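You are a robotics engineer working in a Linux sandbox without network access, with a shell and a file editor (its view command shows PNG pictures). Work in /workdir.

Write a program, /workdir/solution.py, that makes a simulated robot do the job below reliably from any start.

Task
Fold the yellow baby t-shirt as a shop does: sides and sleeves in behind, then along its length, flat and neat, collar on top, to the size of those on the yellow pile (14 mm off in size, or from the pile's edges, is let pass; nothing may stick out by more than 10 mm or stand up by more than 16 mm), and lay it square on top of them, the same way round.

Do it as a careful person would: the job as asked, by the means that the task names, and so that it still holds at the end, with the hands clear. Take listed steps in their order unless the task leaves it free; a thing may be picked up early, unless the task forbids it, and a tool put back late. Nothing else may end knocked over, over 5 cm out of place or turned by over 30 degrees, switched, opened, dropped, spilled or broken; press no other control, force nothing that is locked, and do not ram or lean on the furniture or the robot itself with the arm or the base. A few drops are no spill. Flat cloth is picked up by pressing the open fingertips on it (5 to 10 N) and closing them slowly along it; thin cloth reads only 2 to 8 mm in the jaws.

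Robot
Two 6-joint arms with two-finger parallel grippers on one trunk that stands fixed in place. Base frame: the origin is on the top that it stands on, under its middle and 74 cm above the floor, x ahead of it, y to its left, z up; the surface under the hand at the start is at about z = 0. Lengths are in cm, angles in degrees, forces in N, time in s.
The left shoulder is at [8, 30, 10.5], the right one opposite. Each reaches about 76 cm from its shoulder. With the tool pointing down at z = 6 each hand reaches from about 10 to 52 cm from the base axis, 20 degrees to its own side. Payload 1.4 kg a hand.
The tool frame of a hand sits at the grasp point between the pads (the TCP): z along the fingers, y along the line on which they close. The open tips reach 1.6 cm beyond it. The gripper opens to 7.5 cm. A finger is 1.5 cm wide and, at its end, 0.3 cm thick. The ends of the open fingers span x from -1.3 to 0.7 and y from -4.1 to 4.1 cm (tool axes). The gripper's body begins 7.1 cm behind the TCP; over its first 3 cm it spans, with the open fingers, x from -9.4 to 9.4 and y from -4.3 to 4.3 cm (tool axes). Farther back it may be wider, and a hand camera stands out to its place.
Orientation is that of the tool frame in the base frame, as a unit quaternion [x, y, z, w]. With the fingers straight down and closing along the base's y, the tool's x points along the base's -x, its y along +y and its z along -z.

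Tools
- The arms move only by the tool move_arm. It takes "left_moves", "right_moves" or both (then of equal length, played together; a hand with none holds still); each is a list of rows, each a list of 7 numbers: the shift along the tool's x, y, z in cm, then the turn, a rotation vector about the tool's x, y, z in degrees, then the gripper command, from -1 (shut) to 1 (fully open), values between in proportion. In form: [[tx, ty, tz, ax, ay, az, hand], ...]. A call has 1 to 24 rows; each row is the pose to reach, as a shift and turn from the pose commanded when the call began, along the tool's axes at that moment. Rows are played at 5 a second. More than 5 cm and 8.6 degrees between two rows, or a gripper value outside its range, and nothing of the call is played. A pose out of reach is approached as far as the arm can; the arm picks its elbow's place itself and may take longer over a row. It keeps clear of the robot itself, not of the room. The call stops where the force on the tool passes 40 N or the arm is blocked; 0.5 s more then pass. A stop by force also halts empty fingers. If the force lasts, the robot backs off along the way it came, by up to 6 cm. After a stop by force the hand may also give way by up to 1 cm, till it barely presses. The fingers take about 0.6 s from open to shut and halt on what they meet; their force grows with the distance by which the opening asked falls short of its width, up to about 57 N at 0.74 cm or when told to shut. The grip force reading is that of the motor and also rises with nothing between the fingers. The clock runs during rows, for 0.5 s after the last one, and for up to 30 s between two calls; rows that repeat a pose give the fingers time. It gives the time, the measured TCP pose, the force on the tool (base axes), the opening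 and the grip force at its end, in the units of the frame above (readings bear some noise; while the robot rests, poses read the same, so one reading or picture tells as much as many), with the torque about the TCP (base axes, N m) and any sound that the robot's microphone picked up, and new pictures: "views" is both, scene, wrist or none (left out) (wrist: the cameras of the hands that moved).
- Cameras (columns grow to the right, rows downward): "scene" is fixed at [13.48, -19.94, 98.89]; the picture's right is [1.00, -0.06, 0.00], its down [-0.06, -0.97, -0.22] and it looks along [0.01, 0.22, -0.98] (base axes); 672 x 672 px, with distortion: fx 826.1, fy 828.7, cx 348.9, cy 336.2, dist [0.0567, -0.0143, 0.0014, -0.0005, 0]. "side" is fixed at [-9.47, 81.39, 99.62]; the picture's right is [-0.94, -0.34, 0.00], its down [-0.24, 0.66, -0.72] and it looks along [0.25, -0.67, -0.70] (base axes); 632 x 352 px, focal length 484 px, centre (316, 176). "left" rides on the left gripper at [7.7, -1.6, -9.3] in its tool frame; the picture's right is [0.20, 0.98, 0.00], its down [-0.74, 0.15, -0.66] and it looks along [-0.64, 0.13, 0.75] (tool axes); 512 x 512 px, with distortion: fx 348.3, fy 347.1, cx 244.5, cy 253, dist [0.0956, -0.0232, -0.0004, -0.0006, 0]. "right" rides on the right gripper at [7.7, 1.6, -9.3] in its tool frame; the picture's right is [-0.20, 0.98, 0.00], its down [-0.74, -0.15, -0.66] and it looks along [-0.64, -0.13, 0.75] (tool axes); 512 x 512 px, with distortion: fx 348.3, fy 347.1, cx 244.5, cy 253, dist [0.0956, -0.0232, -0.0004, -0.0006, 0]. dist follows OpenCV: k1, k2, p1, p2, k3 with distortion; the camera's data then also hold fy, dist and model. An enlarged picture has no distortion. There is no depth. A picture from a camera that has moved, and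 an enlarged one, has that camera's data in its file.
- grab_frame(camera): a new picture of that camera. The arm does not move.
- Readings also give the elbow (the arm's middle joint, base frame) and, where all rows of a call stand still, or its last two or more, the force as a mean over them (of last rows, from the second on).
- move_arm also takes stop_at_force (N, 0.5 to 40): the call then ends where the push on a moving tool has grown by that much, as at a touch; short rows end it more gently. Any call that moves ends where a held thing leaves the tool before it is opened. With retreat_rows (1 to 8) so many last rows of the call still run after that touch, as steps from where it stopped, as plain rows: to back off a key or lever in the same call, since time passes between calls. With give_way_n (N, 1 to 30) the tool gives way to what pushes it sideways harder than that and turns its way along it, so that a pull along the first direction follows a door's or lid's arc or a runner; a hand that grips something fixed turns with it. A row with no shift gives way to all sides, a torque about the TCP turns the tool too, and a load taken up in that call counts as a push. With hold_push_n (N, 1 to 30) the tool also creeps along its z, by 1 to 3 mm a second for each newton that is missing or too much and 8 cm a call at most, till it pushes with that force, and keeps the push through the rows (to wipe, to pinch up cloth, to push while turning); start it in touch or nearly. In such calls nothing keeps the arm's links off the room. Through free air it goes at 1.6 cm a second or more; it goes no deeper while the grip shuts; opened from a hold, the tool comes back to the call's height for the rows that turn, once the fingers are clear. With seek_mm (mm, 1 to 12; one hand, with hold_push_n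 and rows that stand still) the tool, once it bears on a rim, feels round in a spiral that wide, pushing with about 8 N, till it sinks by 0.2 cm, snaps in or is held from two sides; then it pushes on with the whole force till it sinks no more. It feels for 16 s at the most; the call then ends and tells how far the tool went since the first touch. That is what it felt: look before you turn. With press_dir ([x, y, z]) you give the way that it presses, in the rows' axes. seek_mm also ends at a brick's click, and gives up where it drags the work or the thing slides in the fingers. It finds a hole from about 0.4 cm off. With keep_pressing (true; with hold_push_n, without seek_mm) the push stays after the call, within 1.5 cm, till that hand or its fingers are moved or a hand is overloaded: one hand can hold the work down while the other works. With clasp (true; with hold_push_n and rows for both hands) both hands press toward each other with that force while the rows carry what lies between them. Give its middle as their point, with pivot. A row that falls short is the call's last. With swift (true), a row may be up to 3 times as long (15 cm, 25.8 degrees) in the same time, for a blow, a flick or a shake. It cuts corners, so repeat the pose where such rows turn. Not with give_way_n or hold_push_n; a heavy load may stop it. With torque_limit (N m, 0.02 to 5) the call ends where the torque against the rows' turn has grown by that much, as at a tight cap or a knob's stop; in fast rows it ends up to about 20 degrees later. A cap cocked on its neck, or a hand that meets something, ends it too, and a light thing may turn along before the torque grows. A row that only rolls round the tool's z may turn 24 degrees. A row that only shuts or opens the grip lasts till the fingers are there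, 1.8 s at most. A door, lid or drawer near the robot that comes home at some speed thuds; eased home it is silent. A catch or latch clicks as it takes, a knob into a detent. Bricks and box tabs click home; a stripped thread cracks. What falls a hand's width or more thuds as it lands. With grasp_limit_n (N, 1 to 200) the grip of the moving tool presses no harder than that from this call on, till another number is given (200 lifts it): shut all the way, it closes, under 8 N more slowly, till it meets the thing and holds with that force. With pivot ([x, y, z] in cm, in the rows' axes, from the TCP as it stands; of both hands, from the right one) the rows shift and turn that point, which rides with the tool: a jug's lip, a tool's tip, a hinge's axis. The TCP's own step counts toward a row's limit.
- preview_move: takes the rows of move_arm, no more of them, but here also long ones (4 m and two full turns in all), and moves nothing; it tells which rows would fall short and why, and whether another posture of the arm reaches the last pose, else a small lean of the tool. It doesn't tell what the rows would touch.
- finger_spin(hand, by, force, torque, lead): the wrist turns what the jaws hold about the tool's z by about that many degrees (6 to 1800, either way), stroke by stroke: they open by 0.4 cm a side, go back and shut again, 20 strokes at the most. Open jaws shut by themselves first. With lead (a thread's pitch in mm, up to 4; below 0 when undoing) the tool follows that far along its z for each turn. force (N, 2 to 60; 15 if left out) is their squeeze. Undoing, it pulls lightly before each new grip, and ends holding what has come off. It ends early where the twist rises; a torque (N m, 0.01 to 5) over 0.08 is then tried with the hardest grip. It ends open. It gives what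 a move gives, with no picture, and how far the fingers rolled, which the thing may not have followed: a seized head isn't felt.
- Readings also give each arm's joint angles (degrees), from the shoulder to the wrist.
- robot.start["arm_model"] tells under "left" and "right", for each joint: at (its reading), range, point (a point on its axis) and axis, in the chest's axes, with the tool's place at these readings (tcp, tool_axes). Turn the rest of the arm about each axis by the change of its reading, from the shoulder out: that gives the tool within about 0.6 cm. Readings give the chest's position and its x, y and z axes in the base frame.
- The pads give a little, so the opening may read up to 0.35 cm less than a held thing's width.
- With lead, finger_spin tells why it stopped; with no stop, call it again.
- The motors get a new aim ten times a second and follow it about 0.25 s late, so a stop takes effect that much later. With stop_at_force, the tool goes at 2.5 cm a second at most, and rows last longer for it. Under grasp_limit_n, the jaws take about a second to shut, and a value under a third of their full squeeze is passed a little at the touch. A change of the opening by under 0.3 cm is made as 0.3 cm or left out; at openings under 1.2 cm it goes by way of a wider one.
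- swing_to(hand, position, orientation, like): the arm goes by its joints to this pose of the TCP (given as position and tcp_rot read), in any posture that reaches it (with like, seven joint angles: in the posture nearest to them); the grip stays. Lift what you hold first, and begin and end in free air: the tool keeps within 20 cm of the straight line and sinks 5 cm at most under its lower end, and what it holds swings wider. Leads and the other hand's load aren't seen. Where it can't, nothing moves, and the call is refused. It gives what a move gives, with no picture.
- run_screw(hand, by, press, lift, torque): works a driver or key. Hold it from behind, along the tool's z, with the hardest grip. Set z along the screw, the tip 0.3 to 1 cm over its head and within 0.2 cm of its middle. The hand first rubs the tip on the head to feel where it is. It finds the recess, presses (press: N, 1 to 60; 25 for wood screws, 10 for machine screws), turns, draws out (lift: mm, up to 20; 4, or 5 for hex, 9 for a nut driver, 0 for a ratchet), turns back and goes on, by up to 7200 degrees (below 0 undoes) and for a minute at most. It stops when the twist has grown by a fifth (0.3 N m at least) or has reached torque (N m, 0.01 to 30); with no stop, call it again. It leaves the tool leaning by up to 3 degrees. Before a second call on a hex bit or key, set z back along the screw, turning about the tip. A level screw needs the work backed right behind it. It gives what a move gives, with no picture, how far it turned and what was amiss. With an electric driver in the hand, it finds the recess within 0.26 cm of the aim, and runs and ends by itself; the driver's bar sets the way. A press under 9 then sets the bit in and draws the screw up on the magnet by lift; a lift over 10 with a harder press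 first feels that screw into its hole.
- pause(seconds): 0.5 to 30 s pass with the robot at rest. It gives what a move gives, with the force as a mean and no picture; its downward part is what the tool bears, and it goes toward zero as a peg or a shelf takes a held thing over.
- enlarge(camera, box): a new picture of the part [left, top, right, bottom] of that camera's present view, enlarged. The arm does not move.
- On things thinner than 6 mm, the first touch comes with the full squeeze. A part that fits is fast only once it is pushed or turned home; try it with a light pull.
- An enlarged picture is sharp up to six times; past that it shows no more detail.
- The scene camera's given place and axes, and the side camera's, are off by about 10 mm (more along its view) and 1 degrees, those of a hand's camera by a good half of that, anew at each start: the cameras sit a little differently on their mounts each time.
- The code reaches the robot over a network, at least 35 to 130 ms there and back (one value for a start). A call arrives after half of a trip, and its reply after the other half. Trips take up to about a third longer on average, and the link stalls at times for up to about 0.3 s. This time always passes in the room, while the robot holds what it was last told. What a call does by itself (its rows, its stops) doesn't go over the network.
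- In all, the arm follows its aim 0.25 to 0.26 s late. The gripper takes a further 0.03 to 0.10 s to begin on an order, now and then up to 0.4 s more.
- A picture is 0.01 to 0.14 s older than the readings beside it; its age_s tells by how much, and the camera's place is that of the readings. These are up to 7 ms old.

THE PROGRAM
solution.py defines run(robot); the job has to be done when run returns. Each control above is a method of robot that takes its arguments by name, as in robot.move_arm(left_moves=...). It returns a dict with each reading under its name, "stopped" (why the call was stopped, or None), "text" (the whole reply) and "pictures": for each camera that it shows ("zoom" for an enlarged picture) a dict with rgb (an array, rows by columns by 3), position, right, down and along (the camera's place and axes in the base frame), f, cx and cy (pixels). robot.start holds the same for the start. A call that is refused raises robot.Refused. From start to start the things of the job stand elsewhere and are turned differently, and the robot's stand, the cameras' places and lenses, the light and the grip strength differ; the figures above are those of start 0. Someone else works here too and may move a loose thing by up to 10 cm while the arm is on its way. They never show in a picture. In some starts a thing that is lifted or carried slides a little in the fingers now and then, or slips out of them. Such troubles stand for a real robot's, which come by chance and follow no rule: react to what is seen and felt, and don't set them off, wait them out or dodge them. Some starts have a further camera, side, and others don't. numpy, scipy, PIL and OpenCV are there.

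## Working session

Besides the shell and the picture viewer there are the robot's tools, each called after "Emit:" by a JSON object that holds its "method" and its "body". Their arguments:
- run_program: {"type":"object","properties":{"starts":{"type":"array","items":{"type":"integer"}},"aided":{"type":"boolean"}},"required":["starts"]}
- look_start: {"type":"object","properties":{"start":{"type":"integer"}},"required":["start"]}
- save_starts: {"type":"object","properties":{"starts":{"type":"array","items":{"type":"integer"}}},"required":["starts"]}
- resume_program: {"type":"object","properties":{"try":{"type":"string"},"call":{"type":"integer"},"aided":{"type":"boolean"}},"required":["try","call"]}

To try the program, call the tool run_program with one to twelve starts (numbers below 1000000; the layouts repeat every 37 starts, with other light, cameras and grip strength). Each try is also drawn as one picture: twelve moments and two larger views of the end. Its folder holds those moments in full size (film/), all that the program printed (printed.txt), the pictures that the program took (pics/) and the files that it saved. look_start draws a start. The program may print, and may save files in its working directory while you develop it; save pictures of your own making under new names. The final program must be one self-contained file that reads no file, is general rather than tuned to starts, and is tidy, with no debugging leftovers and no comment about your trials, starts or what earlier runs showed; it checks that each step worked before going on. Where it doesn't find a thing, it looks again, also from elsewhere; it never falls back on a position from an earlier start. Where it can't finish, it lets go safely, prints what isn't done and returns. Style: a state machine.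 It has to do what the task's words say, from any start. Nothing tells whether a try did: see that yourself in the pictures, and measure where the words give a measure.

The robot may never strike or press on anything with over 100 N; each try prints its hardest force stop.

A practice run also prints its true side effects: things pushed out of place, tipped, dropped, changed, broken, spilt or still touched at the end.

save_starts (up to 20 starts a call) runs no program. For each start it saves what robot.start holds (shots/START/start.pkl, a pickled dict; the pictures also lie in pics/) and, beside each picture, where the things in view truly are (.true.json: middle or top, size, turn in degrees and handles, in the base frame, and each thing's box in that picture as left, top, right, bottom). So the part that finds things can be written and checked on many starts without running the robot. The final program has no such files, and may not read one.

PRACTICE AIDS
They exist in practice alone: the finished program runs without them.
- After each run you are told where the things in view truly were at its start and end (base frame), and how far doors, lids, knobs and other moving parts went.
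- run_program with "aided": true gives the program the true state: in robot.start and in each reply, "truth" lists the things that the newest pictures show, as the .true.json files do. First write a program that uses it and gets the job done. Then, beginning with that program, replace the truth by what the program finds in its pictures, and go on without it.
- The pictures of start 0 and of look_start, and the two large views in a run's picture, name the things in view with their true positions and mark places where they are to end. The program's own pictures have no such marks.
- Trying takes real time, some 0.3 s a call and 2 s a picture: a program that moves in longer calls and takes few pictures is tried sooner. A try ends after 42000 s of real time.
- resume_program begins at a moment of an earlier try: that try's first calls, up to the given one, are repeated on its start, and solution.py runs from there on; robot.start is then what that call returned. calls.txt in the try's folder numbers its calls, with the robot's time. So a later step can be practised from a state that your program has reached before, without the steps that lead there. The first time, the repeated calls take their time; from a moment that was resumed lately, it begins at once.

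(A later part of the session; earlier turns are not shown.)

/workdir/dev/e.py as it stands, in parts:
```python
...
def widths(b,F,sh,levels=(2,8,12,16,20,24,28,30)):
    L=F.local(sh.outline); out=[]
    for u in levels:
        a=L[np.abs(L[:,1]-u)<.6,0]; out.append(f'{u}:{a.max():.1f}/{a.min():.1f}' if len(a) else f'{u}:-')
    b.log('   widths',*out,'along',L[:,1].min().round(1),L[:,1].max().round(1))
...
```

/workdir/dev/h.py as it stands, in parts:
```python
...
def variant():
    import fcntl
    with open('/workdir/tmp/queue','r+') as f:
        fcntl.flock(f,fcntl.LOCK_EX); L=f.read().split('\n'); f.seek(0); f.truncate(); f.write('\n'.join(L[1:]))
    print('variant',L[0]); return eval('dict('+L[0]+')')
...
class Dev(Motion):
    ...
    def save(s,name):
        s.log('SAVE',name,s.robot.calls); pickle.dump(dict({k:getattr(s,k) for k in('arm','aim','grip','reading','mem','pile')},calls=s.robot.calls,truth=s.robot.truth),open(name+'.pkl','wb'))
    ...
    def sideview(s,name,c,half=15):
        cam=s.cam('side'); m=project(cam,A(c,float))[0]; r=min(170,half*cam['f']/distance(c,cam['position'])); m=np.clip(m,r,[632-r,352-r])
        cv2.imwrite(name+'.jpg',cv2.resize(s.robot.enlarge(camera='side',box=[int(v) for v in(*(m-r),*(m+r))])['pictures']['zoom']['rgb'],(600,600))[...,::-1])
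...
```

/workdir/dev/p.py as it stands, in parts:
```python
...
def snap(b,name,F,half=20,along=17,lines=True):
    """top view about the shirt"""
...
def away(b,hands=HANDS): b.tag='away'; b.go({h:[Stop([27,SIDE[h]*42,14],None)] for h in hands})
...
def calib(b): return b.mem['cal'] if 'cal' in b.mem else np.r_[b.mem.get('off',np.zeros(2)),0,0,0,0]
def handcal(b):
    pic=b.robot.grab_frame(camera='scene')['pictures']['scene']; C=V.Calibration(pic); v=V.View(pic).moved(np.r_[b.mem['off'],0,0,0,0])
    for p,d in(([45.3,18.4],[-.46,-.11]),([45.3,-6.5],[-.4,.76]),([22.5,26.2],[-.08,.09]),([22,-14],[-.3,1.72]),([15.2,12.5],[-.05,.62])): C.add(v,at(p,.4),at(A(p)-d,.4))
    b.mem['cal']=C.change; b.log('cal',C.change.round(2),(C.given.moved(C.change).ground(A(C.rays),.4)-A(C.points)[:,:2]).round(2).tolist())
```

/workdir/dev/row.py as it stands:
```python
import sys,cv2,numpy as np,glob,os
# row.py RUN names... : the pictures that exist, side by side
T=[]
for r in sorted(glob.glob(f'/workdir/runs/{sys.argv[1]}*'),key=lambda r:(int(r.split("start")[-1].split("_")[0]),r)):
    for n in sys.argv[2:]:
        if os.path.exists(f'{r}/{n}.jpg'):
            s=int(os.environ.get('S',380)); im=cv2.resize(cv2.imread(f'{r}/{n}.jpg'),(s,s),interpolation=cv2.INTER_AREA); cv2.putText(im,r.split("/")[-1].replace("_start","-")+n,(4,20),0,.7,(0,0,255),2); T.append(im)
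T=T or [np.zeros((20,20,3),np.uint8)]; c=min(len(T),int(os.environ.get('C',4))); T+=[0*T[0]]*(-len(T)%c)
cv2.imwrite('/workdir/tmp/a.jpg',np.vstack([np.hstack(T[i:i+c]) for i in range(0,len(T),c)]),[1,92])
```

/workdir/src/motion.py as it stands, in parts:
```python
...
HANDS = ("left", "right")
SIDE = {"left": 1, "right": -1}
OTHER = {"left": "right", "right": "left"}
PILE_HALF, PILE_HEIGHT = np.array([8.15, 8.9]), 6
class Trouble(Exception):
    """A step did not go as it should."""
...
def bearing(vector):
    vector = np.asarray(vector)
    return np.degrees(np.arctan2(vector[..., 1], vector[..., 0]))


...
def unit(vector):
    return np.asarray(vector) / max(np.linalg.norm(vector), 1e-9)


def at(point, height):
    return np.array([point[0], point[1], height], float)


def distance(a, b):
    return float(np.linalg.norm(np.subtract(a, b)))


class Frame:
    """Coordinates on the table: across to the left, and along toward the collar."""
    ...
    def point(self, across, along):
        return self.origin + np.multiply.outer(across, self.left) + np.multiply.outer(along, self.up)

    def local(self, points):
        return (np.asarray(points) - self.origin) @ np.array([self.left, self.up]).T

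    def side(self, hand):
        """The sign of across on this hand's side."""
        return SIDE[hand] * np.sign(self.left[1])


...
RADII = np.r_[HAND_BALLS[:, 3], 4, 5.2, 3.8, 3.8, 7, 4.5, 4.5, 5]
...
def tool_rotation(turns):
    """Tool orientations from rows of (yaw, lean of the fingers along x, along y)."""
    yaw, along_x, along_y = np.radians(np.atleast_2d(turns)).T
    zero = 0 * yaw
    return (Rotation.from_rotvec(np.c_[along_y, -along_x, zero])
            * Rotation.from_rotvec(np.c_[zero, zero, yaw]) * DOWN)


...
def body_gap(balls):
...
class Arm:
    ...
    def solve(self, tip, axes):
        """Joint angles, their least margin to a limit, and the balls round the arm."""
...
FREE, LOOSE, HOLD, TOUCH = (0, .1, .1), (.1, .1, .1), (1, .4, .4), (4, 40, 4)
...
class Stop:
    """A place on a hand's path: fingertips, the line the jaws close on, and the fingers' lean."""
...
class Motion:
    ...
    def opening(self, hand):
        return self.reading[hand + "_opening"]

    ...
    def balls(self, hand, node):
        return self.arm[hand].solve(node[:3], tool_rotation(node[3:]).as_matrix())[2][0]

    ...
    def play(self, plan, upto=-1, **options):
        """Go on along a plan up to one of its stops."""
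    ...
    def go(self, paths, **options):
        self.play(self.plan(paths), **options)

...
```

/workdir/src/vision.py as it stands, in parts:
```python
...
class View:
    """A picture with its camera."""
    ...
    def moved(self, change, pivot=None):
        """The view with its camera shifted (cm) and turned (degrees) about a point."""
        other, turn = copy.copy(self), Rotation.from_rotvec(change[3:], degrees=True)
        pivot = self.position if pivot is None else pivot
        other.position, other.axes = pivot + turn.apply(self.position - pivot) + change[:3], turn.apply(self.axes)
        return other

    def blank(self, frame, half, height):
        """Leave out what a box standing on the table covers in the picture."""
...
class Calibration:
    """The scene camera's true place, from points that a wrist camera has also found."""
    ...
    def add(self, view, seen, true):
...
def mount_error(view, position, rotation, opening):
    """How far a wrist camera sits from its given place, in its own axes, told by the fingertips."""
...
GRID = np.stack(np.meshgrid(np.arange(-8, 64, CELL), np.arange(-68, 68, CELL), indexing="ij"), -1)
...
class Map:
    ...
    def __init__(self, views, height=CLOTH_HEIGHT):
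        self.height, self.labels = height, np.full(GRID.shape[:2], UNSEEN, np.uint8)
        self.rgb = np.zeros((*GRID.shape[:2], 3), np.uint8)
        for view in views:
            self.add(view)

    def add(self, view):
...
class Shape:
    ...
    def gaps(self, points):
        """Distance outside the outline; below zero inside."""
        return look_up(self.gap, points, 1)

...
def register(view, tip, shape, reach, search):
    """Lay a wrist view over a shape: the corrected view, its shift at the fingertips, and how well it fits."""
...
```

```bash
cd /workdir
cat > src/hands.py <<'E'
from vision import *

# ---------------------------------------------------------------- handling cloth

STEADY = (1, 1, 1)
EMPTY = .1
HOVER, PRESS = 2.2, -.7


class Grip:
    """Where a hand takes the cloth: a point on its edge, the way into it, and how deep."""

    def __init__(self, point, inward, bite=2, opening=4, stay=.5, jaws=None):
        self.point, self.inward, self.opening = np.array(point), np.array(inward), opening
        self.jaws = bearing(inward) if jaws is None else jaws
        self.spot = self.point + self.inward * (bite - opening / 2 if jaws is None else bite)
        self.sweep = self.inward * stay * opening / 2

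    def approach(self, lean=(0, 0), aside=0):
        """Stops above the cloth, where the wrist camera looks, and pressing on it."""
        return [Stop(at(self.spot + aside, 8), self.jaws), Stop(at(self.spot + aside, HOVER), self.jaws, TOUCH, speed=14),
                Stop(at(self.spot, PRESS), self.jaws, TOUCH, lean, speed=9)]


def arc(grip, target, rise, rest, swing=0, tilt=15, lean=0, drag=0):
    """Stops that turn a held edge over to a target, and then lead the open fingers off it."""
    middle, way, radius = (grip.point + target) / 2, unit(target - grip.point), distance(grip.point, target) / 2 - .8
    stops = []
    for share in (.2, .4, .6, .8, 1):
        along, up = -np.cos(np.pi * share), np.sin(np.pi * share)
        stops.append(Stop(at(middle + way * (radius * along + drag * share ** 3) + swing * up,
                             .4 + (rest - .4) * share + rise * radius * up),
                          grip.jaws, STEADY, lean - way * tilt * share, speed=14))
    end = stops[-1]
    return stops + [Stop(end.tip + at(way, .3), end.jaws, STEADY, end.lean, speed=10),
                    Stop(end.tip + at(1.5 * way, 5), end.jaws, HOLD, lean + 0 * way)]


class Hands(Motion):
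    """Looking, pinching and pressing."""

    def __init__(self, robot):
        super().__init__(robot)
        self.calibration = Calibration(robot.start["pictures"]["scene"])
        self.mount = {h: np.zeros(3) for h in HANDS}

    def park(self, hands=HANDS):
        hands = [h for h in hands if distance(self.aim[h][:3], (27, 42 * SIDE[h], 14)) > 2]
        if hands:
            self.go({h: [Stop((27, 42 * SIDE[h], 14))] for h in hands})

    def scene(self):
        return self.calibration.view(self.robot.grab_frame(camera="scene")["pictures"]["scene"])

    def wrist(self, hand):
        """The view of a hand's camera after the last move, set right by the fingertips in it."""
        view = View(self.reading["pictures"][hand])
        error = mount_error(view, np.array(self.reading[hand + "_position"]),
                            Rotation.from_quat(self.reading[hand + "_tcp_rot"]), self.opening(hand))
        if error is not None:
            self.mount[hand] = error
        return view.moved(np.r_[self.mount[hand] @ view.axes, 0, 0, 0])

    def offset(self, hand, shape):
        """How far the cloth near a hovering hand lies from where the scene picture had it."""
        view, tip = self.wrist(hand).blank(self.pile, PILE_HALF + 1.5, PILE_HEIGHT + .5), self.tip(hand)
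        _, shift, fit = register(view, tip, shape, 9, 4)
        if fit < .7:
            return None
        self.calibration.add(shape.map.view, at(tip[:2] + shift, shape.map.height), at(tip, shape.map.height))
        return -shift

    def hover(self, plan, shape, opening):
        """Go to the second stop of a plan, and shift the rest of it to where the cloth is seen."""
        self.play(plan, 1, opening=opening, views="wrist")
        shifts = {h: self.offset(h, shape) for h in plan.nodes}
        for hand, shift in shifts.items():
            shifts[hand] = at((0 if shift is None else shift) + self.aim[hand][:2] - self.tip(hand)[:2], 0)
            plan.nodes[hand][plan.done:, :3] += shifts[hand]
        self.shift(shifts)

    def pinch(self, grips):
        """Close pressing fingers along the cloth; where they stay empty, reach a little farther in."""
        for attempt in range(3):
            if attempt:
                self.shift({h: (0, 0, 0) for h in grips}, opening=max(g.opening for g in grips.values()))
                self.shift({h: at(.3 * g.inward - g.sweep, 3) for h, g in grips.items()}, rows=2)
                self.shift({h: at(.3 * g.inward, -3.15) for h, g in grips.items()}, rows=3)
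            self.shift({h: at(g.sweep, 0) for h, g in grips.items()}, rows=2, opening=0, over=2)
            grips = {h: g for h, g in grips.items() if self.opening(h) < EMPTY}
            if not grips:
                return
        raise Trouble("the fingers do not get hold of the cloth")

    def let_go(self, plan, opening=2):
        """Carry on to the last stop but two, open the fingers there, and lead them away."""
        self.play(plan, -3)
        self.shift({h: (0, 0, 0) for h in plan.nodes}, opening=opening)
        self.play(plan)
E
python3 - <<'E'
import re
s=open('/workdir/src/vision.py').read()
s=s.replace("""        self.rgb = np.zeros((*GRID.shape[:2], 3), np.uint8)
        for view in views:""","""        self.rgb, self.view = np.zeros((*GRID.shape[:2], 3), np.uint8), views[0]
        for view in views:""")
open('/workdir/src/vision.py','w').write(s)
E
cat > dev/g.py <<'E'
"""dev harness round src/hands.py"""
from e import *
import hands as H
from hands import Grip,arc
class B(Dev,H.Hands):
    def __init__(s,robot,state):
        Dev.__init__(s,robot,state); s.mount={h:np.zeros(3) for h in HANDS}
        s.calibration=V.Calibration(s.robot.grab_frame(camera='scene')['pictures']['scene']); s.calibration.change=calib(s)
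    pinch=H.Hands.pinch; park=H.Hands.park
    def offset(s,h,shape):
        o=H.Hands.offset(s,h,shape); s.log('  offset',h,None if o is None else o.round(2)); return o
def collar2(b,F,w=6.5,L=17.9,rise=.85,rest=2.2,tilt=0,splay=22,bite=2.3,op=4,stay=.5,first='left',drag=0,look=None,dry=False,rel=2):
    sh=scene(b,F); P=F.local(sh.outline); top=P[:,1].max(); mid=P[np.abs(P[:,1]-26)<2,0]; mid=(mid.max()+mid.min())/2; c=top-L; G={}; tr={}
    for h in HANDS:
        s=F.side(h); ray=F.point(mid+s*w,top-5+np.arange(0,6,.05)); p=ray[np.argmax(sh.gaps(ray)>0)]; l=F.local(p); b.log('shoulder',h,l.round(1))
        g=G[h]=Grip(p,-F.up,bite,op,stay); n=-s*F.left; above,lk,down=g.approach(n*12,-4*n); hov=Stop(at(g.spot,2.2),g.jaws,TOUCH,n*12,speed=14); out=Stop(at(g.spot+g.sweep,1.),g.jaws,H.STEADY,n*(2*splay-12),speed=9)
        tr[h]=[above,lk]+([hov,down,out,out,out] if h==first else [lk,lk,lk,hov,down])+arc(g,F.point(l[0],2*c-l[1]),rise,rest,0,tilt,n*splay,drag)
    plan=b.plan(tr)
    for h in HANDS: b.log(h,[plan.nodes[h][m][3:].round().tolist() for m in plan.marks])
    if dry: return plan
    b.hover(plan,sh,op); b.play(plan,3); b.pinch({first:G[first]}); b.play(plan,6); b.pinch({OTHER[first]:G[OTHER[first]]})
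    if look: b.play(plan,9); look()
    b.let_go(plan,rel); b.park(); K=b.mem['K']=Frame(F.point(mid,c-8.9),F.angle+180); return K
E
cat > solution.py <<'E'
import sys; sys.path.insert(0,'/workdir/dev')
from g import *
@safe
def run(robot):
    b=B(robot,'060_start0/s5'); F=b.mem['F']; k=variant(); handcal(b); b.mem['z']=.8; widths(b,F,scene(b,F))
    K=collar2(b,F,look=lambda:b.sideview('m',at(F.point(0,14),6),16),**k); b.mem['z']=1.8; snap(b,'b',K,14,0); widths(b,K,scene(b,K,0),(-7,-3,0,3,6)); b.save('s6')
E
printf 'rise=.85\nrise=.6,stay=1,tilt=15\n' > tmp/queue; cat > tmp/k.py <<'E'
import sys; sys.path.insert(0,'/workdir/dev')
from g import *
os.chdir('/workdir/tmp')
class R: Refused=Exception
r=R(); r.start={}; b=Dev(r,'060_start0/s5'); F=b.mem['F']; print(F.origin,F.angle)
for splay in (20,22,25,28):
    tr={}
    for h in HANDS:
        s=F.side(h); p=F.point(s*6.5,31.8); g=Grip(p,-F.up,2.3,4,.5); n=-s*F.left; above,lk,down=g.approach(n*12,-4*n); hov=Stop(at(g.spot,2.2),g.jaws,TOUCH,n*12,speed=14); out=Stop(at(g.spot+g.sweep,1.),g.jaws,H.STEADY,n*(2*splay-12),speed=9)
        tr[h]=[above,lk]+([hov,down,out,out,out] if h=='left' else [lk,lk,lk,hov,down])+arc(g,F.point(s*6.5,0),.85,2.2,0,0,n*splay)
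    p=b.plan(tr); print(splay,p.cost,p.clash)
    for h in HANDS: print(h,[p.nodes[h][m][3:].round().astype(int).tolist() for m in p.marks])
E
python3 tmp/k.py
```

```text
[47.1   5.95] 180.01389174468918
20 28.607584759023432 -1.1292172072846611
left [[-90, 0, 0], [-90, 0, 0], [-90, 0, -12], [-90, 0, -12], [-90, 0, -28], [-90, 0, -28], [-90, 0, -28], [-90, 0, -20], [-90, 1, -20], [-90, 1, -21], [-90, 0, -20], [-90, 8, -20], [-90, 8, -20], [-90, 8, -20]]
right [[30, 0, 16], [90, 0, 24], [90, 0, 24], [90, 0, 24], [90, 0, 8], [90, 0, 20], [90, 0, 20], [90, 0, 28], [90, 0, 29], [90, 1, 29], [90, 0, 28], [90, 0, 28], [90, 8, 28], [90, 8, 28]]
22 28.693307802756628 -1.1292172072846611
left [[-90, 0, 0], [-90, 0, 0], [-90, 0, -12], [-90, 0, -12], [-90, 0, -32], [-90, 0, -32], [-90, 0, -32], [-90, 0, -22], [-90, 1, -22], [-90, 1, -23], [-90, 0, -22], [-90, 8, -22], [-90, 8, -22], [-90, 8, -22]]
right [[30, 0, 16], [90, 0, 24], [90, 0, 24], [90, 0, 24], [90, 0, 8], [90, 0, 20], [90, 0, 20], [90, 0, 30], [90, 0, 23], [90, 1, 23], [90, 0, 30], [90, 0, 30], [90, 8, 30], [90, 8, 30]]
25 26.730679138703945 -1.1292172072846611
left [[-90, 0, 0], [-90, 0, 0], [-90, 0, -12], [-90, 0, -12], [-90, 0, -38], [-90, 0, -38], [-90, 0, -38], [-90, 0, -25], [-90, 1, -25], [-90, 1, -26], [-90, 0, -25], [-90, 8, -25], [-90, 8, -25], [-90, 8, -25]]
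right [[30, 0, 16], [90, 0, 24], [90, 0, 24], [90, 0, 24], [90, 0, 8], [90, 0, 12], [90, 0, 12], [90, 0, 25], [90, 0, 26], [90, 1, 26], [90, 0, 25], [90, 0, 25], [90, 8, 25], [90, 8, 25]]
28 26.73358408181744 -1.1292172072846611
left [[-90, 0, 0], [-90, 0, 0], [-90, 0, -12], [-90, 0, -12], [-90, -8, -44], [-90, -8, -44], [-90, -8, -44], [-90, 0, -28], [-90, 1, -28], [-90, 1, -29], [-90, 0, -28], [-90, 8, -28], [-90, 8, -28], [-90, 8, -28]]
right [[30, 0, 16], [90, 0, 24], [90, 0, 24], [90, 0, 24], [90, 0, 8], [90, 0, 12], [90, 0, 12], [90, 0, 28], [90, 0, 29], [90, 1, 29], [90, 0, 28], [90, 0, 28], [90, 8, 28], [90, 8, 28]]
```

```bash
cd /workdir && cat > tmp/k2.py <<'E'
import sys; sys.path.insert(0,'/workdir/dev')
from g import *
import motion as M
os.chdir('/workdir/tmp')
class R: Refused=Exception
r=R(); r.start={}; b=Dev(r,'060_start0/s5'); F=b.mem['F']
L=b.balls('left',A([15,16.45,2.2,-90,0,0.]))
for y in (-4.55,-6,-8):
  for l in (0,8,16):
    Rb=b.balls('right',A([15,y,2.2,90,0,l])); d=np.linalg.norm(L[:,None]-Rb,axis=-1)-RADII[:,None]-RADII
    print(y,l,d.min().round(1),np.unravel_index(d.argmin(),d.shape),M.body_gap(Rb[None]).round(1),b.arm['right'].solve(A([15,y,2.2]),tool_rotation([90,0,l]).as_matrix())[1])
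print(L.round(1))
E
python3 tmp/k2.py
```

```text
-4.55 0 -6.5 (np.int64(7), np.int64(7)) [5.] [31.45830087]
-4.55 8 -4.0 (np.int64(7), np.int64(7)) [5.3] [39.34254975]
-4.55 16 -1.1 (np.int64(7), np.int64(7)) [5.5] [47.21310511]
-6 0 -5.3 (np.int64(7), np.int64(7)) [5.2] [32.0362119]
-6 8 -2.6 (np.int64(7), np.int64(7)) [5.5] [39.46618962]
-6 16 0.4 (np.int64(7), np.int64(7)) [5.7] [45.2413309]
-8 0 -3.3 (np.int64(7), np.int64(7)) [5.2] [32.57827044]
-8 8 -0.6 (np.int64(7), np.int64(7)) [5.7] [39.35039425]
-8 16 2.3 (np.int64(7), np.int64(7)) [4.4] [41.67806146]
[[18.  16.   6.8]
 [12.  16.   6.8]
 [18.5  9.4 11.2]
 [11.5  9.4 11.2]
 [15.  14.  12.2]
 [13.2 25.2 14.6]
 [15.  11.8 19.2]
 [17.7  6.7 20.4]
 [15.  12.  27.8]
 [11.8 18.4 30.4]
 [ 8.6 24.8 32.9]
 [ 4.4 33.3 36.3]
 [ 5.1 31.8 28.5]
 [ 5.8 30.5 22.1]
 [ 6.4 29.2 15.6]]
```

```bash
cd /workdir && python3 - <<'E'
s=open('/workdir/src/hands.py').read()
a=s.index("    def hover(self"); b=s.index("    def pinch(self")
s=s[:a]+'''    def hover(self, plan, stop, shape, grips):
        """Go to a stop over the grips, and shift the rest of the plan to where the cloth is seen."""
        self.play(plan, stop, opening=max(g.opening for g in grips.values()), views="wrist")
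        for hand in grips:
            shift = self.offset(hand, shape)
            plan.nodes[hand][plan.done:, :2] += (0 if shift is None else shift) + self.aim[hand][:2] - self.tip(hand)[:2]

'''+s[b:]
s=s.replace('''    def approach(self, lean=(0, 0), aside=0):
        """Stops above the cloth, where the wrist camera looks, and pressing on it."""
        return [Stop(at(self.spot + aside, 8), self.jaws), Stop(at(self.spot + aside, HOVER), self.jaws, TOUCH, speed=14),
                Stop(at(self.spot, PRESS), self.jaws, TOUCH, lean, speed=9)]
''','''    def approach(self, lean=(0, 0)):
        """Stops high above the cloth, twice just over it for a look and a correction, and pressing on it."""
        over = Stop(at(self.spot, HOVER), self.jaws, TOUCH, lean, speed=14)
        return [Stop(at(self.spot, 8), self.jaws), Stop(over.tip, self.jaws, TOUCH, speed=14), over,
                Stop(at(self.spot, PRESS), self.jaws, TOUCH, lean, speed=9)]
''')
open('/workdir/src/hands.py','w').write(s)
s=open('/workdir/dev/g.py').read()
a=s.index("def collar2")
s=s[:a]+'''def collar2(b,F,w=6.5,L=17.9,rise=.85,rest=2.2,tilt=0,splay=24,bite=2.3,op=4,stay=.5,first='left',drag=0,look=None,dry=False,rel=2):
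    sh=scene(b,F); P=F.local(sh.outline); top=P[:,1].max(); mid=P[np.abs(P[:,1]-26)<2,0]; mid=(mid.max()+mid.min())/2; c=top-L; G={}; tr={}; second=OTHER[first]
    for h in HANDS:
        s=F.side(h); ray=F.point(mid+s*w,top-5+np.arange(0,6,.05)); p=ray[np.argmax(sh.gaps(ray)>0)]; l=F.local(p); b.log('shoulder',h,l.round(1))
        g=G[h]=Grip(p,-F.up,bite,op,stay); n=-s*F.left; above,lk,hov,down=g.approach(n*12); out=Stop(at(g.spot+g.sweep,1.),g.jaws,H.STEADY,n*(2*splay-12),speed=9); wait=Stop(at(g.spot-n*9,7),g.jaws,HOLD,n*24)
        tr[h]=([wait,wait,wait,lk,hov,down,out,out,out] if h==first else [above,lk,wait,wait,wait,wait,wait,hov,down])+arc(g,F.point(l[0],2*c-l[1]),rise,rest,0,tilt,n*splay,drag)
    plan=b.plan(tr)
    for h in HANDS: b.log(h,[plan.nodes[h][m][3:].round().astype(int).tolist() for m in plan.marks])
    if dry: return plan
    b.hover(plan,1,sh,{second:G[second]}); b.hover(plan,3,sh,{first:G[first]}); b.play(plan,5); b.pinch({first:G[first]}); b.play(plan,8); b.pinch({second:G[second]})
    if look: b.play(plan,11); look()
    b.let_go(plan,rel); b.park(); K=b.mem['K']=Frame(F.point(mid,c-8.9),F.angle+180); return K
'''
open('/workdir/dev/g.py','w').write(s)
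E
cat > tmp/k.py <<'E'
import sys; sys.path.insert(0,'/workdir/dev')
from g import *
os.chdir('/workdir/tmp')
class R: Refused=Exception
r=R(); r.start={}; b=Dev(r,'060_start0/s5'); F=b.mem['F']; print(F.origin,F.angle)
for splay in (24,):
    tr={}
    for h in HANDS:
        s=F.side(h); p=F.point(s*6.5,31.8); g=Grip(p,-F.up,2.3,4,.5); n=-s*F.left; above,lk,hov,down=g.approach(n*12); out=Stop(at(g.spot+g.sweep,1.),g.jaws,H.STEADY,n*(2*splay-12),speed=9); wait=Stop(at(g.spot-n*9,7),g.jaws,HOLD,n*24)
        tr[h]=([wait,wait,wait,lk,hov,down,out,out,out] if h=='left' else [above,lk,wait,wait,wait,wait,wait,hov,down])+arc(g,F.point(s*6.5,0),.85,2.2,0,0,n*splay)
    p=b.plan(tr); print(splay,p.cost,p.clash)
    for h in HANDS: print(h,[p.nodes[h][m][3:].round().astype(int).tolist() for m in p.marks])
E
python3 tmp/k.py
```

```text
[47.1   5.95] 180.01389174468918
24 7.555251641981647 -1.2696072882402407
left [[-90, -8, -16], [-90, -8, -16], [-90, -8, -16], [-90, 0, 0], [-90, 0, -12], [-90, 0, -12], [-90, 0, -36], [-90, 0, -36], [-90, 0, -36], [-90, 0, -24], [-90, 1, -24], [-90, 1, -25], [-90, 0, -24], [-90, 8, -24], [-90, 8, -24], [-90, 8, -24]]
right [[60, 0, 0], [90, 0, 0], [90, 0, 24], [90, 0, 24], [90, 0, 24], [90, 0, 24], [90, 0, 24], [90, 0, 12], [90, 0, 12], [90, 0, 24], [90, 0, 25], [90, 1, 25], [90, 0, 24], [90, 0, 24], [90, 8, 24], [90, 8, 24]]
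```

Emit:
{"method": "resume_program", "body": {"try": "060_start0", "call": 44, "aided": true}}

```text
start 0: the program ran to its end; ended at 134 s after 31 calls; force stops 0; side effects: none; picture: runs/068_start0/film.png
truly, at the start (base frame, cm): yellow baby t-shirt middle [20.5, 1.5, 1.7], its own corners (two of the hem, then the upper outer ends) [[21.0, 5.8, 0.2], [18.4, 2.6, 0.2], [28.9, -4.2, 0.2], [13.4, -1.0, 1.2]], the middle of its top edge [16.7, 9.4, 0.3], 35% lying open; folded baby t-shirt middle [22.5, -26.2, 5.0], turned -89.0 degrees; folded baby t-shirt middle [22.9, -26.9, 3.0], turned -88.0 degrees; folded baby t-shirt middle [23.2, -26.4, 1.0], turned -91.0 degrees; aloe sample pack middle [5.5, 54.5, 1.2], turned -86.0 degrees
truly, at the end (base frame, cm): yellow baby t-shirt middle [38.6, 5.2, 1.6], its own corners (two of the hem, then the upper outer ends) [[44.9, 11.1, 0.6], [45.2, 0.4, 1.0], [33.9, -2.3, 1.3], [41.7, 5.7, 0.4]], the middle of its top edge [44.7, 5.2, 2.8], 27% lying open; folded baby t-shirt middle [22.5, -26.3, 5.0], turned -90.0 degrees; folded baby t-shirt middle [22.9, -26.9, 3.0], turned -88.0 degrees; folded baby t-shirt middle [23.2, -26.5, 1.0], turned -91.0 degrees; rose sample pack middle [15.0, 54.5, 1.2], turned -95.0 degrees; aloe sample pack middle [5.5, 54.5, 1.2], turned -86.0 degrees
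variant rise=.85
```

Emit:
{"method": "resume_program", "body": {"try": "060_start0", "call": 44, "aided": true}}

```text
start 0: the program ran to its end; ended at 115 s after 16 calls; force stops 0; side effects: baby tee is still touched; picture: runs/069_start0/film.png
truly, at the start (base frame, cm): yellow baby t-shirt middle [20.5, 1.5, 1.7], its own corners (two of the hem, then the upper outer ends) [[21.0, 5.8, 0.2], [18.4, 2.6, 0.2], [28.9, -4.2, 0.2], [13.4, -1.0, 1.2]], the middle of its top edge [16.7, 9.4, 0.3], 35% lying open; folded baby t-shirt middle [22.5, -26.2, 5.0], turned -89.0 degrees; folded baby t-shirt middle [22.9, -26.9, 3.0], turned -88.0 degrees; folded baby t-shirt middle [23.2, -26.4, 1.0], turned -91.0 degrees; aloe sample pack middle [5.5, 54.5, 1.2], turned -86.0 degrees
truly, at the end (base frame, cm): yellow baby t-shirt middle [29.6, 5.8, 0.7], its own corners (two of the hem, then the upper outer ends) [[46.3, 11.5, 0.7], [47.3, 0.8, 1.5], [22.7, 8.8, 3.3], [19.5, 3.3, 0.7]], the middle of its top edge [14.3, 5.9, 0.2], 54% lying open; folded baby t-shirt middle [22.5, -26.3, 5.0], turned -90.0 degrees; folded baby t-shirt middle [22.9, -26.9, 3.0], turned -88.0 degrees; folded baby t-shirt middle [23.2, -26.5, 1.0], turned -91.0 degrees; rose sample pack middle [15.0, 54.5, 1.2], turned -95.0 degrees
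variant rise=.6,stay=1,tilt=15
TROUBLE the fingers do not get hold of the cloth
```

```bash
cd /workdir && cut -c1-200 runs/068_start0/log.txt | grep -v '^\(left\|right\) \[' ; tail -12 runs/069_start0/log.txt | cut -c1-150; S=500 python3 dev/row.py 068 m b
```

```text
cal [ 0.51 -0.65  1.76 -0.25 -0.83  0.2 ] [[0.08, -0.27], [0.27, 0.1], [-0.07, -0.16], [-0.14, 0.79], [-0.11, 0.09]]
   widths 2:9.2/-7.2 8:8.9/-7.2 12:8.8/-7.4 16:8.8/-7.4 20:9.0/-7.4 24:8.9/-7.4 28:9.0/-7.3 30:8.8/-6.7 along -0.7 34.6
shoulder left [-5.8 32.6]
shoulder right [ 7.2 32.9]
  plan cost=7.5 clash=-1.3 cpu=0.8
 #49 t=102.0 w=11 | l [14.8 20.8  7.1] d=[0.1 0.1 0.1] [-90.  -8. -16.] o=3.98 | r [14.6 -1.1  2.4] d=[0.  0.2 0.2] [90.  0.  0.] o=4.0
  offset right None
 #50 t=104.3 w=15 | l [14.8 11.8  2.2] d=[0.1 0.1 0. ] [-90.   0.   0.] o=3.98 | r [ 14.6 -10.1   7.1] d=[0.1 0.4 0.1] [90. -0. 24.] o=4.0
  offset left [-0.59  0.08]
 #51 t=105.8 w=23 | l [14.3 11.4  0.4] d=[ 0.3 -0.3  1.1] [-90.   0. -12.] o=3.95 | r [ 14.6 -10.1   7.1] d=[0.1 0.4 0.1] [90. -0. 24.] o=4.0
 #52 t=106.8 w=37 | l [15.3 11.1  0.4] d=[ 0.2 -0.5  1.1] [-90.   0. -12.] o=0.0
 #53 t=108.3 w=56 | l [15.3 11.   0.6] d=[ 0.2 -0.6  1.3] [-90.   0. -12.] o=4.0
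 #54 t=109.3 w=67 | l [14.4 11.7  2.2] d=[-0.   0.1 -0.1] [-90.   0. -12.] o=4.0
 #55 t=110.4 w=78 | l [14.7 11.2  0.4] d=[-0.  -0.4  1.2] [-90.   0. -12.] o=3.98
 #56 t=111.4 w=92 | l [16.  10.9  0.4] d=[ 0.3 -0.8  1.2] [-90.   0. -12.] o=0.0
 #57 t=112.5 w=110 | l [15.8 10.8  0.3] d=[ 0.1 -0.9  1.2] [-90.   0. -12.] o=3.98
 #58 t=113.5 w=123 | l [14.9 11.8  1.9] d=[-0.1  0.1 -0.3] [-90.   0. -12.] o=4.0
 #59 t=114.6 w=133 | l [15.3 11.2  0.3] d=[ 0.1 -0.5  1.3] [-90.   0. -12.] o=3.98
 #60 t=115.6 w=148 | l [16.6 10.8  0.3] d=[ 0.3 -0.9  1.3] [-90.   0. -12.] o=0.2
 #61 t=118.5 w=188 | l [15.4 11.5  1.1] d=[ 0.3 -0.2  0.1] [-90.  -8. -36.] o=0.2 | r [14.7 -0.9  0.5] d=[0.2 0.6 1.2] [90. -0. 12.] o=4.0
 #62 t=119.5 w=201 | r [15.4 -0.7  0.5] d=[-0.1  0.7  1.2] [90. -0. 12.] o=0.0
 #63 t=120.4 w=213 | r [15.5 -0.4  0.5] d=[0.  1.  1.2] [90. -0. 12.] o=3.98
 #64 t=121.4 w=224 | r [14.7 -1.5  2. ] d=[-0.1 -0.1 -0.3] [90. -0. 12.] o=4.0
 #65 t=122.5 w=236 | r [15.  -1.   0.5] d=[-0.1  0.5  1.3] [90. -0. 12.] o=4.0
 #66 t=123.5 w=247 | r [15.8 -0.7  0.4] d=[-0.3  0.8  1.3] [90. -0. 12.] o=0.17
 #67 t=126.4 w=281 | l [34.4 11.5 13.6] d=[ 0.1 -0.1 -0.1] [-90.   1. -25.] o=0.2 | r [35.  -1.6 13.8] d=[-0.1 -0.1 -0.1] [90.  1. 25.] o=0.17
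 #70 t=128.5 w=308 | l [44.6 11.4  2.5] d=[-0.2 -0.2  0.3] [-90.   0. -24.] o=0.2 | r [45.6 -1.4  2.6] d=[-0.   0.1  0.4] [90. -0. 24.] o=0.17
 #71 t=129.4 w=321 | l [44.6 11.6  2.4] d=[-0.2 -0.1  0.2] [-90.   0. -24.] o=2.0 | r [45.6 -1.3  2.4] d=[-0.1  0.1  0.2] [90. -0. 24.] o=1.98
 #72 t=130.8 w=336 | l [46.2 11.8  6.6] d=[-0.1  0.2 -0.6] [-90.   8. -24.] o=2.0 | r [47.3 -1.4  6.9] d=[ 0.1  0.  -0.3] [90.  8. 24.] o=1.98
  plan cost=2.1 clash=-2.5 cpu=0.2
 #73 t=134.0 w=346 | l [27.1 41.8 14.1] d=[ 0.1 -0.2  0.1] [-60.   2.   1.] o=2.0 | r [ 27.1 -42.   14. ] d=[ 0.1 -0.  -0. ] [60.  2. -1.] o=1.98
   truth b 5.4 [[5.9, 5.6], [-4.8, 5.9], [-7.5, -5.4], [0.5, 2.4], [-0.0, 5.4]] {'centre': [38.6, 5.2, 1.6], 'lies_open': 0.27}
   widths -7:7.9/-8.6 -3:8.1/-8.9 0:7.5/-8.9 3:7.3/-9.1 6:6.9/-9.0 along -8.6 9.1
SAVE s6 75
 #50 t=104.0 w=14 | l [14.8 11.9  2.2] d=[ 0.1  0.2 -0. ] [-90.   0.   0.] o=3.98 | r [ 14.5 -10.1   7.1] d=[0.1 0.5 0.1] [90. -0. 24.] o=4.0
  offset left [-0.57  0.06]
 #51 t=105.4 w=20 | l [14.3 11.3  0.4] d=[ 0.2 -0.2  1.1] [-90.   0. -12.] o=3.95 | r [ 14.5 -10.1   7.1] d=[0.1 0.5 0.1] [90. -0. 24.] o=4.0
 #52 t=106.4 w=33 | l [16.  11.   0.4] d=[-0.1 -0.6  1.1] [-90.   0. -12.] o=0.0
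 #53 t=108.0 w=53 | l [16.  11.   0.6] d=[-0.1 -0.6  1.3] [-90.   0. -12.] o=4.0
 #54 t=109.0 w=65 | l [14.4 11.7  2.1] d=[ 0.   0.1 -0.2] [-90.   0. -12.] o=4.0
 #55 t=110.1 w=74 | l [14.7 11.2  0.4] d=[ 0.  -0.4  1.3] [-90.   0. -12.] o=3.98
 #56 t=111.1 w=88 | l [16.6 10.8  0.4] d=[-0.1 -0.8  1.3] [-90.   0. -12.] o=0.0
 #57 t=112.2 w=101 | l [16.7 10.7  0.4] d=[ 0.  -0.9  1.3] [-90.   0. -12.] o=3.98
 #58 t=113.2 w=110 | l [15.  11.7  1.9] d=[-0.   0.1 -0.3] [-90.   0. -12.] o=4.0
 #59 t=114.3 w=118 | l [15.4 11.2  0.4] d=[ 0.1 -0.4  1.4] [-90.   0. -12.] o=3.98
 #60 t=115.3 w=130 | l [17.1 11.   0.4] d=[-0.2 -0.6  1.4] [-90.   0. -12.] o=0.0
```

View /workdir/tmp/a.jpg

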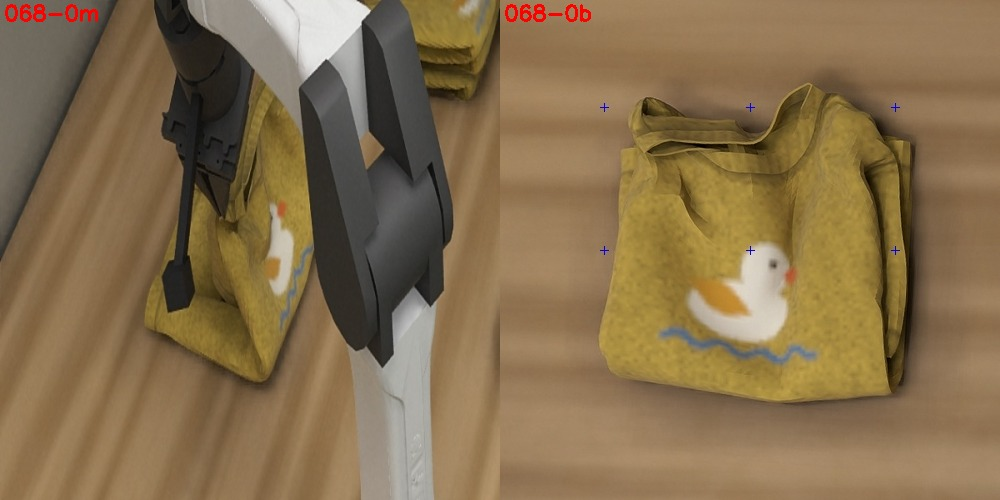

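```bash
cd /workdir && python3 - <<'E'
s=open('/workdir/dev/g.py').read()
a=s.index("def collar2")
s=s[:a]+'''def collarpaths(F,pts,c,mode='along',rise=.85,rest=2.2,tilt=0,splay=24,bite=2.3,op=4,stay=.5,first='left',drag=0,scoop=6,roll=180,z=-.7):
    G={}; tr={}
    for h in HANDS:
        s=F.side(h); p=pts[h]; l=F.local(p); n=-s*F.left
        if mode=='along':
            g=G[h]=Grip(p,-F.up,bite,op,stay); above,lk,hov,down=g.approach(g.inward*scoop); out=Stop(at(g.spot+g.sweep+g.inward*.5,3.2),g.jaws,H.STEADY,n*45,speed=9); wait=Stop(at(g.spot-n*9,7),g.jaws,HOLD,n*24); down.tip[2]=z
            tr[h]=([wait,wait,wait,lk,hov,down,out,out,out] if h==first else [above,lk,wait,wait,wait,wait,wait,hov,down])+arc(g,F.point(l[0],2*c-l[1]),rise,rest,0,tilt,n*splay,drag)
        else:
            g=G[h]=Grip(p,n,bite,op,stay); ap=g.approach(n*scoop); ap[-1].tip[2]=z; g2=Grip(p+n*.6,n); st=arc(g2,F.point(l[0]-s*.6,2*c-l[1]-1.6),rise,rest,0,tilt,n*splay,drag)
            for x,k in zip(st,(.2,.4,.6,.8,1,1,1)): x.jaws=g.jaws-s*roll*k
            st[0].lean=st[0].lean*.7; st[5].tip=st[4].tip+at(-2*n,1); st[6].tip=st[4].tip+at(-4*n,6)
            tr[h]=ap+st
    return G,tr
def collar2(b,F,w=7,u=2.5,L=17.9,look=None,rel=2,**k):
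    sh=scene(b,F); P=F.local(sh.outline); top=P[:,1].max(); mid=P[np.abs(P[:,1]-26)<2,0]; mid=(mid.max()+mid.min())/2; c=top-L; pts={}; first=k.get('first','left'); second=OTHER[first]; along=k.get('mode','along')=='along'
    for h in HANDS:
        s=F.side(h); ray=F.point(mid+s*w,top-6+np.arange(0,7,.05)) if along else F.point(mid+s*np.arange(4,10,.05),top-2-u); pts[h]=ray[np.argmax(sh.gaps(ray)>0)]; b.log('shoulder',h,F.local(pts[h]).round(1))
    G,tr=collarpaths(F,pts,c,**k); plan=b.plan(tr)
    for h in HANDS: b.log(h,[plan.nodes[h][m][3:].round().astype(int).tolist() for m in plan.marks])
    if along: b.hover(plan,1,sh,{second:G[second]}); b.hover(plan,3,sh,{first:G[first]}); b.play(plan,5); b.pinch({first:G[first]}); b.play(plan,8); b.pinch({second:G[second]})
    else: b.hover(plan,1,sh,G); b.play(plan,3); b.pinch(G)
    if look: b.play(plan,-5); look()
    b.let_go(plan,rel); b.park(); K=b.mem['K']=Frame(F.point(mid,c-8.9),F.angle+180); return K
'''
open('/workdir/dev/g.py','w').write(s)
E
cat > tmp/k.py <<'E'
import sys; sys.path.insert(0,'/workdir/dev')
from g import *
os.chdir('/workdir/tmp')
class R: Refused=Exception
r=R(); r.start={}; b=Dev(r,'060_start0/s5'); F=b.mem['F']
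for F in (F,Frame([51,6],180)):
 for k,(w,u) in ((dict(splay=22),(7,31.8)),(dict(mode='across',splay=50),(8,29.5)),(dict(mode='across',splay=50,roll=150),(8,29.5))):
    G,tr=collarpaths(F,{h:F.point(F.side(h)*w,u) for h in HANDS},16,**k)
    p=b.plan(tr); print(k,p.cost,p.clash)
    for h in HANDS: print(h,*[str(p.nodes[h][m][3:].round().astype(int).tolist()).replace(' ','') for m in p.marks])
E
python3 tmp/k.py
```

```text
{'splay': 22} 10.01205582374272 -1.2422653096618408
left [-90,-8,-16] [-90,-8,-16] [-90,-8,-16] [-90,0,0] [-90,6,0] [-90,6,0] [-90,0,-45] [-90,0,-45] [-90,0,-45] [-90,0,-22] [-90,0,-22] [-90,1,-23] [-90,0,-22] [-90,0,-22] [-90,8,-22] [-90,8,-22]
right [60,0,0] [90,0,0] [90,0,24] [90,0,24] [90,0,24] [90,0,24] [90,0,24] [90,6,8] [90,6,8] [90,0,22] [90,0,22] [90,1,23] [90,0,22] [90,0,22] [90,8,22] [90,8,22]
{'mode': 'across', 'splay': 50} 38.94170187897101 -1.0739306577902656
left [-120,0,0] [-180,0,0] [-180,8,-6] [-165,0,-6] [-144,0,-35] [-108,0,-50] [-72,0,-50] [-36,8,-50] [0,16,-50] [0,16,-50] [0,16,-50]
right [165,-24,24] [165,-24,8] [180,-8,6] [180,0,14] [144,0,35] [108,0,50] [72,0,50] [36,0,50] [0,16,50] [0,16,50] [0,16,50]
{'mode': 'across', 'splay': 50, 'roll': 150} 38.18918895145294 -1.0739306577902656
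left [-120,0,0] [-180,0,0] [-180,8,-6] [-165,0,-6] [-150,0,-35] [-120,0,-50] [-90,0,-50] [-60,0,-50] [-30,16,-50] [-30,16,-50] [-30,16,-50]
right [165,-24,24] [165,-24,8] [180,-8,6] [180,0,14] [150,0,35] [120,0,50] [90,0,50] [60,0,50] [30,8,50] [30,8,50] [30,16,50]
{'splay': 22} 10.10783512081048 -1.3101437708322496
left [-90,0,-24] [-90,0,-24] [-90,0,-24] [-90,0,0] [-90,6,0] [-90,6,0] [-90,0,-45] [-90,0,-45] [-90,0,-45] [-90,0,-22] [-90,0,-22] [-90,1,-23] [-90,8,-22] [-90,16,-22] [-90,16,-22] [-90,16,-22]
right [60,0,0] [90,0,0] [90,0,24] [90,0,24] [90,0,24] [90,0,24] [90,0,24] [90,6,0] [90,6,8] [90,0,22] [90,0,22] [90,1,23] [90,8,22] [90,16,22] [90,16,22] [90,16,22]
{'mode': 'across', 'splay': 50} 43.15504754999405 -1.0751254018824952
left [-105,0,0] [-165,0,0] [-165,0,-6] [-165,0,-6] [-144,0,-35] [-108,0,-50] [-72,0,-50] [-36,16,-50] [0,24,-42] [0,24,-42] [0,24,-42]
right [165,24,8] [180,24,0] [180,16,6] [180,16,6] [144,0,35] [108,0,50] [72,0,50] [36,16,50] [0,24,50] [0,24,50] [0,24,50]
{'mode': 'across', 'splay': 50, 'roll': 150} 41.19240567173873 -1.3086777939731036
left [-105,0,0] [-165,0,0] [-165,0,-6] [-165,0,-6] [-135,0,-35] [-120,0,-50] [-90,0,-50] [-60,16,-50] [-30,24,-50] [-30,24,-50] [-30,24,-50]
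right [165,24,8] [180,24,0] [180,16,6] [180,16,6] [150,0,35] [120,0,50] [90,0,50] [60,8,50] [30,24,50] [30,24,50] [30,24,50]
```

```bash
cd /workdir && sed -i 's/out=Stop(at(g.spot+g.sweep+g.inward\*.5,3.2),g.jaws,H.STEADY,n\*45,speed=9)/out=Stop(at(g.spot+g.sweep+g.inward*1,4.5),g.jaws,H.STEADY,n*54,speed=9)/' dev/g.py && python3 tmp/k.py | head -3; printf 'splay=22\nmode="across",splay=50,bite=2.6\n' > tmp/queue
```

```text
{'splay': 22} 9.979523363658583 -1.2422653096618408
left [-90,-8,-16] [-90,-8,-16] [-90,-8,-16] [-90,0,0] [-90,6,0] [-90,6,0] [-90,0,-54] [-90,0,-54] [-90,0,-54] [-90,0,-22] [-90,0,-22] [-90,1,-23] [-90,0,-22] [-90,0,-22] [-90,8,-22] [-90,8,-22]
right [60,0,0] [90,0,0] [90,0,24] [90,0,24] [90,0,24] [90,0,24] [90,0,24] [90,6,0] [90,6,8] [90,0,22] [90,0,22] [90,1,23] [90,0,22] [90,0,22] [90,8,22] [90,8,22]
```

Emit:
{"method": "resume_program", "body": {"try": "060_start0", "call": 44, "aided": true}}

```text
start 0: the program ran to its end; ended at 119 s after 18 calls; force stops 0; side effects: baby tee is still touched; picture: runs/070_start0/film.png
truly, at the start (base frame, cm): yellow baby t-shirt middle [20.5, 1.5, 1.7], its own corners (two of the hem, then the upper outer ends) [[21.0, 5.8, 0.2], [18.4, 2.6, 0.2], [28.9, -4.2, 0.2], [13.4, -1.0, 1.2]], the middle of its top edge [16.7, 9.4, 0.3], 35% lying open; folded baby t-shirt middle [22.5, -26.2, 5.0], turned -89.0 degrees; folded baby t-shirt middle [22.9, -26.9, 3.0], turned -88.0 degrees; folded baby t-shirt middle [23.2, -26.4, 1.0], turned -91.0 degrees; aloe sample pack middle [5.5, 54.5, 1.2], turned -86.0 degrees
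truly, at the end (base frame, cm): yellow baby t-shirt middle [29.3, 6.3, 1.2], its own corners (two of the hem, then the upper outer ends) [[46.4, 11.4, 0.7], [46.8, 0.6, 1.5], [23.6, 8.6, 4.3], [19.4, 3.9, 2.2]], the middle of its top edge [15.8, 7.5, 3.7], 51% lying open; folded baby t-shirt middle [23.2, -26.5, 1.0], turned -91.0 degrees; folded baby t-shirt middle [22.5, -26.3, 5.0], turned -90.0 degrees; folded baby t-shirt middle [22.9, -26.9, 3.0], turned -88.0 degrees
variant splay=22
TROUBLE the fingers do not get hold of the cloth
```

Emit:
{"method": "resume_program", "body": {"try": "060_start0", "call": 44, "aided": true}}

```text
start 0: the program ran to its end; ended at 108 s after 8 calls; force stops 0; side effects: baby tee is still touched; picture: runs/071_start0/film.png
truly, at the start (base frame, cm): yellow baby t-shirt middle [20.5, 1.5, 1.7], its own corners (two of the hem, then the upper outer ends) [[21.0, 5.8, 0.2], [18.4, 2.6, 0.2], [28.9, -4.2, 0.2], [13.4, -1.0, 1.2]], the middle of its top edge [16.7, 9.4, 0.3], 35% lying open; folded baby t-shirt middle [22.5, -26.2, 5.0], turned -89.0 degrees; folded baby t-shirt middle [22.9, -26.9, 3.0], turned -88.0 degrees; folded baby t-shirt middle [23.2, -26.4, 1.0], turned -91.0 degrees; aloe sample pack middle [5.5, 54.5, 1.2], turned -86.0 degrees
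truly, at the end (base frame, cm): yellow baby t-shirt middle [29.2, 5.4, 0.7], its own corners (two of the hem, then the upper outer ends) [[46.0, 11.5, 0.7], [46.9, 1.0, 1.5], [21.6, 7.9, 3.5], [19.0, 2.6, 0.8]], the middle of its top edge [14.4, 5.4, 0.2], 53% lying open; folded baby t-shirt middle [23.2, -26.5, 1.0], turned -91.0 degrees; folded baby t-shirt middle [22.5, -26.3, 5.0], turned -90.0 degrees; folded baby t-shirt middle [22.9, -26.9, 3.0], turned -88.0 degrees; rose sample pack middle [15.0, 54.5, 1.2], turned -95.0 degrees
variant mode="across",splay=50,bite=2.6
TROUBLE a pose is out of reach
```

```bash
cd /workdir && for r in 070 071; do grep -v '^\(left\|right\) \[' runs/${r}_start0/log.txt | cut -c1-150 | grep -E 'offset|o=0|truth|widths -|TROUBLE'; done; S=400 python3 dev/row.py '07[01]' m b
```

```text
  offset right None
  offset left [0.69 0.85]
 #52 t=106.1 w=35 | l [17.7 12.7  0.3] d=[-0.  -0.1  1. ] [-90.   6.   0.] o=0.33
 #53 t=109.8 w=80 | l [18.9 12.9  4.5] d=[ 0.1  0.1 -0. ] [-90.   0. -54.] o=0.3 | r [14.7 -1.8  0.7] d=[0.  0.1 1.4] [90.  6.  8.] o=3.98
 #54 t=110.8 w=90 | r [13.4 -1.5  0.4] d=[-2.3  0.4  1.1] [90.  6.  8.] o=0.0
 #58 t=115.0 w=135 | r [13.9 -1.4  0.4] d=[-2.4  0.5  1.2] [90.  6.  8.] o=0.0
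 #62 t=119.0 w=179 | r [14.5 -1.5  0.4] d=[-2.5  0.5  1.4] [90.  6.  8.] o=0.0
  offset left [ 0.85 -0.57]
  offset right None
TROUBLE a pose is out of reach ['left hand out of reach, approached as far as the arm can: row 2 (row 2: the arm would meet the other arm; short by 0.
 #52 t=107.6 w=45 | l [18.5 10.   0.4] d=[0. 0. 0.] [-180.    1.   -8.] o=0.4 | r [17.1 -1.   0.2] d=[0. 0. 0.] [165. -16.  15.] o=0.17
```

View /workdir/tmp/a.jpg

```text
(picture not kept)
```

```bash
cd /workdir && ls runs/070_start0/pics runs/071_start0/pics | tr '\n' ' '; python3 - <<'E'
import cv2,glob,numpy as np
fs=sorted(glob.glob('/workdir/runs/07[01]_start0/pics/*left.png')+glob.glob('/workdir/runs/07[01]_start0/pics/*right.png')); print(fs)
T=[cv2.putText(cv2.resize(cv2.imread(f),(400,400)),f[14:17]+f[-14:],(4,20),0,.6,(0,0,255),2) for f in fs][-8:]
T+=[0*T[0]]*(-len(T)%4)
cv2.imwrite('/workdir/tmp/a.jpg',np.vstack([np.hstack(T[i:i+4]) for i in range(0,len(T),4)]))
E
```

```text
runs/070_start0/pics: 064_scene.json 064_scene.png 065_scene.json 065_scene.png 066_scene.json 066_scene.png 067_scene.json 067_scene.png 068_scene.json 068_scene.png 069_left.json 069_left.png 069_right.json 069_right.png 071_left.json 071_left.png 071_right.json 071_right.png  runs/071_start0/pics: 064_scene.json 064_scene.png 065_scene.json 065_scene.png 066_scene.json 066_scene.png 067_scene.json 067_scene.png 068_scene.json 068_scene.png 071_left.json 071_left.png 071_right.json 071_right.png ['/workdir/runs/070_start0/pics/069_left.png', '/workdir/runs/070_start0/pics/069_right.png', '/workdir/runs/070_start0/pics/071_left.png', '/workdir/runs/070_start0/pics/071_right.png', '/workdir/runs/071_start0/pics/071_left.png', '/workdir/runs/071_start0/pics/071_right.png']
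```

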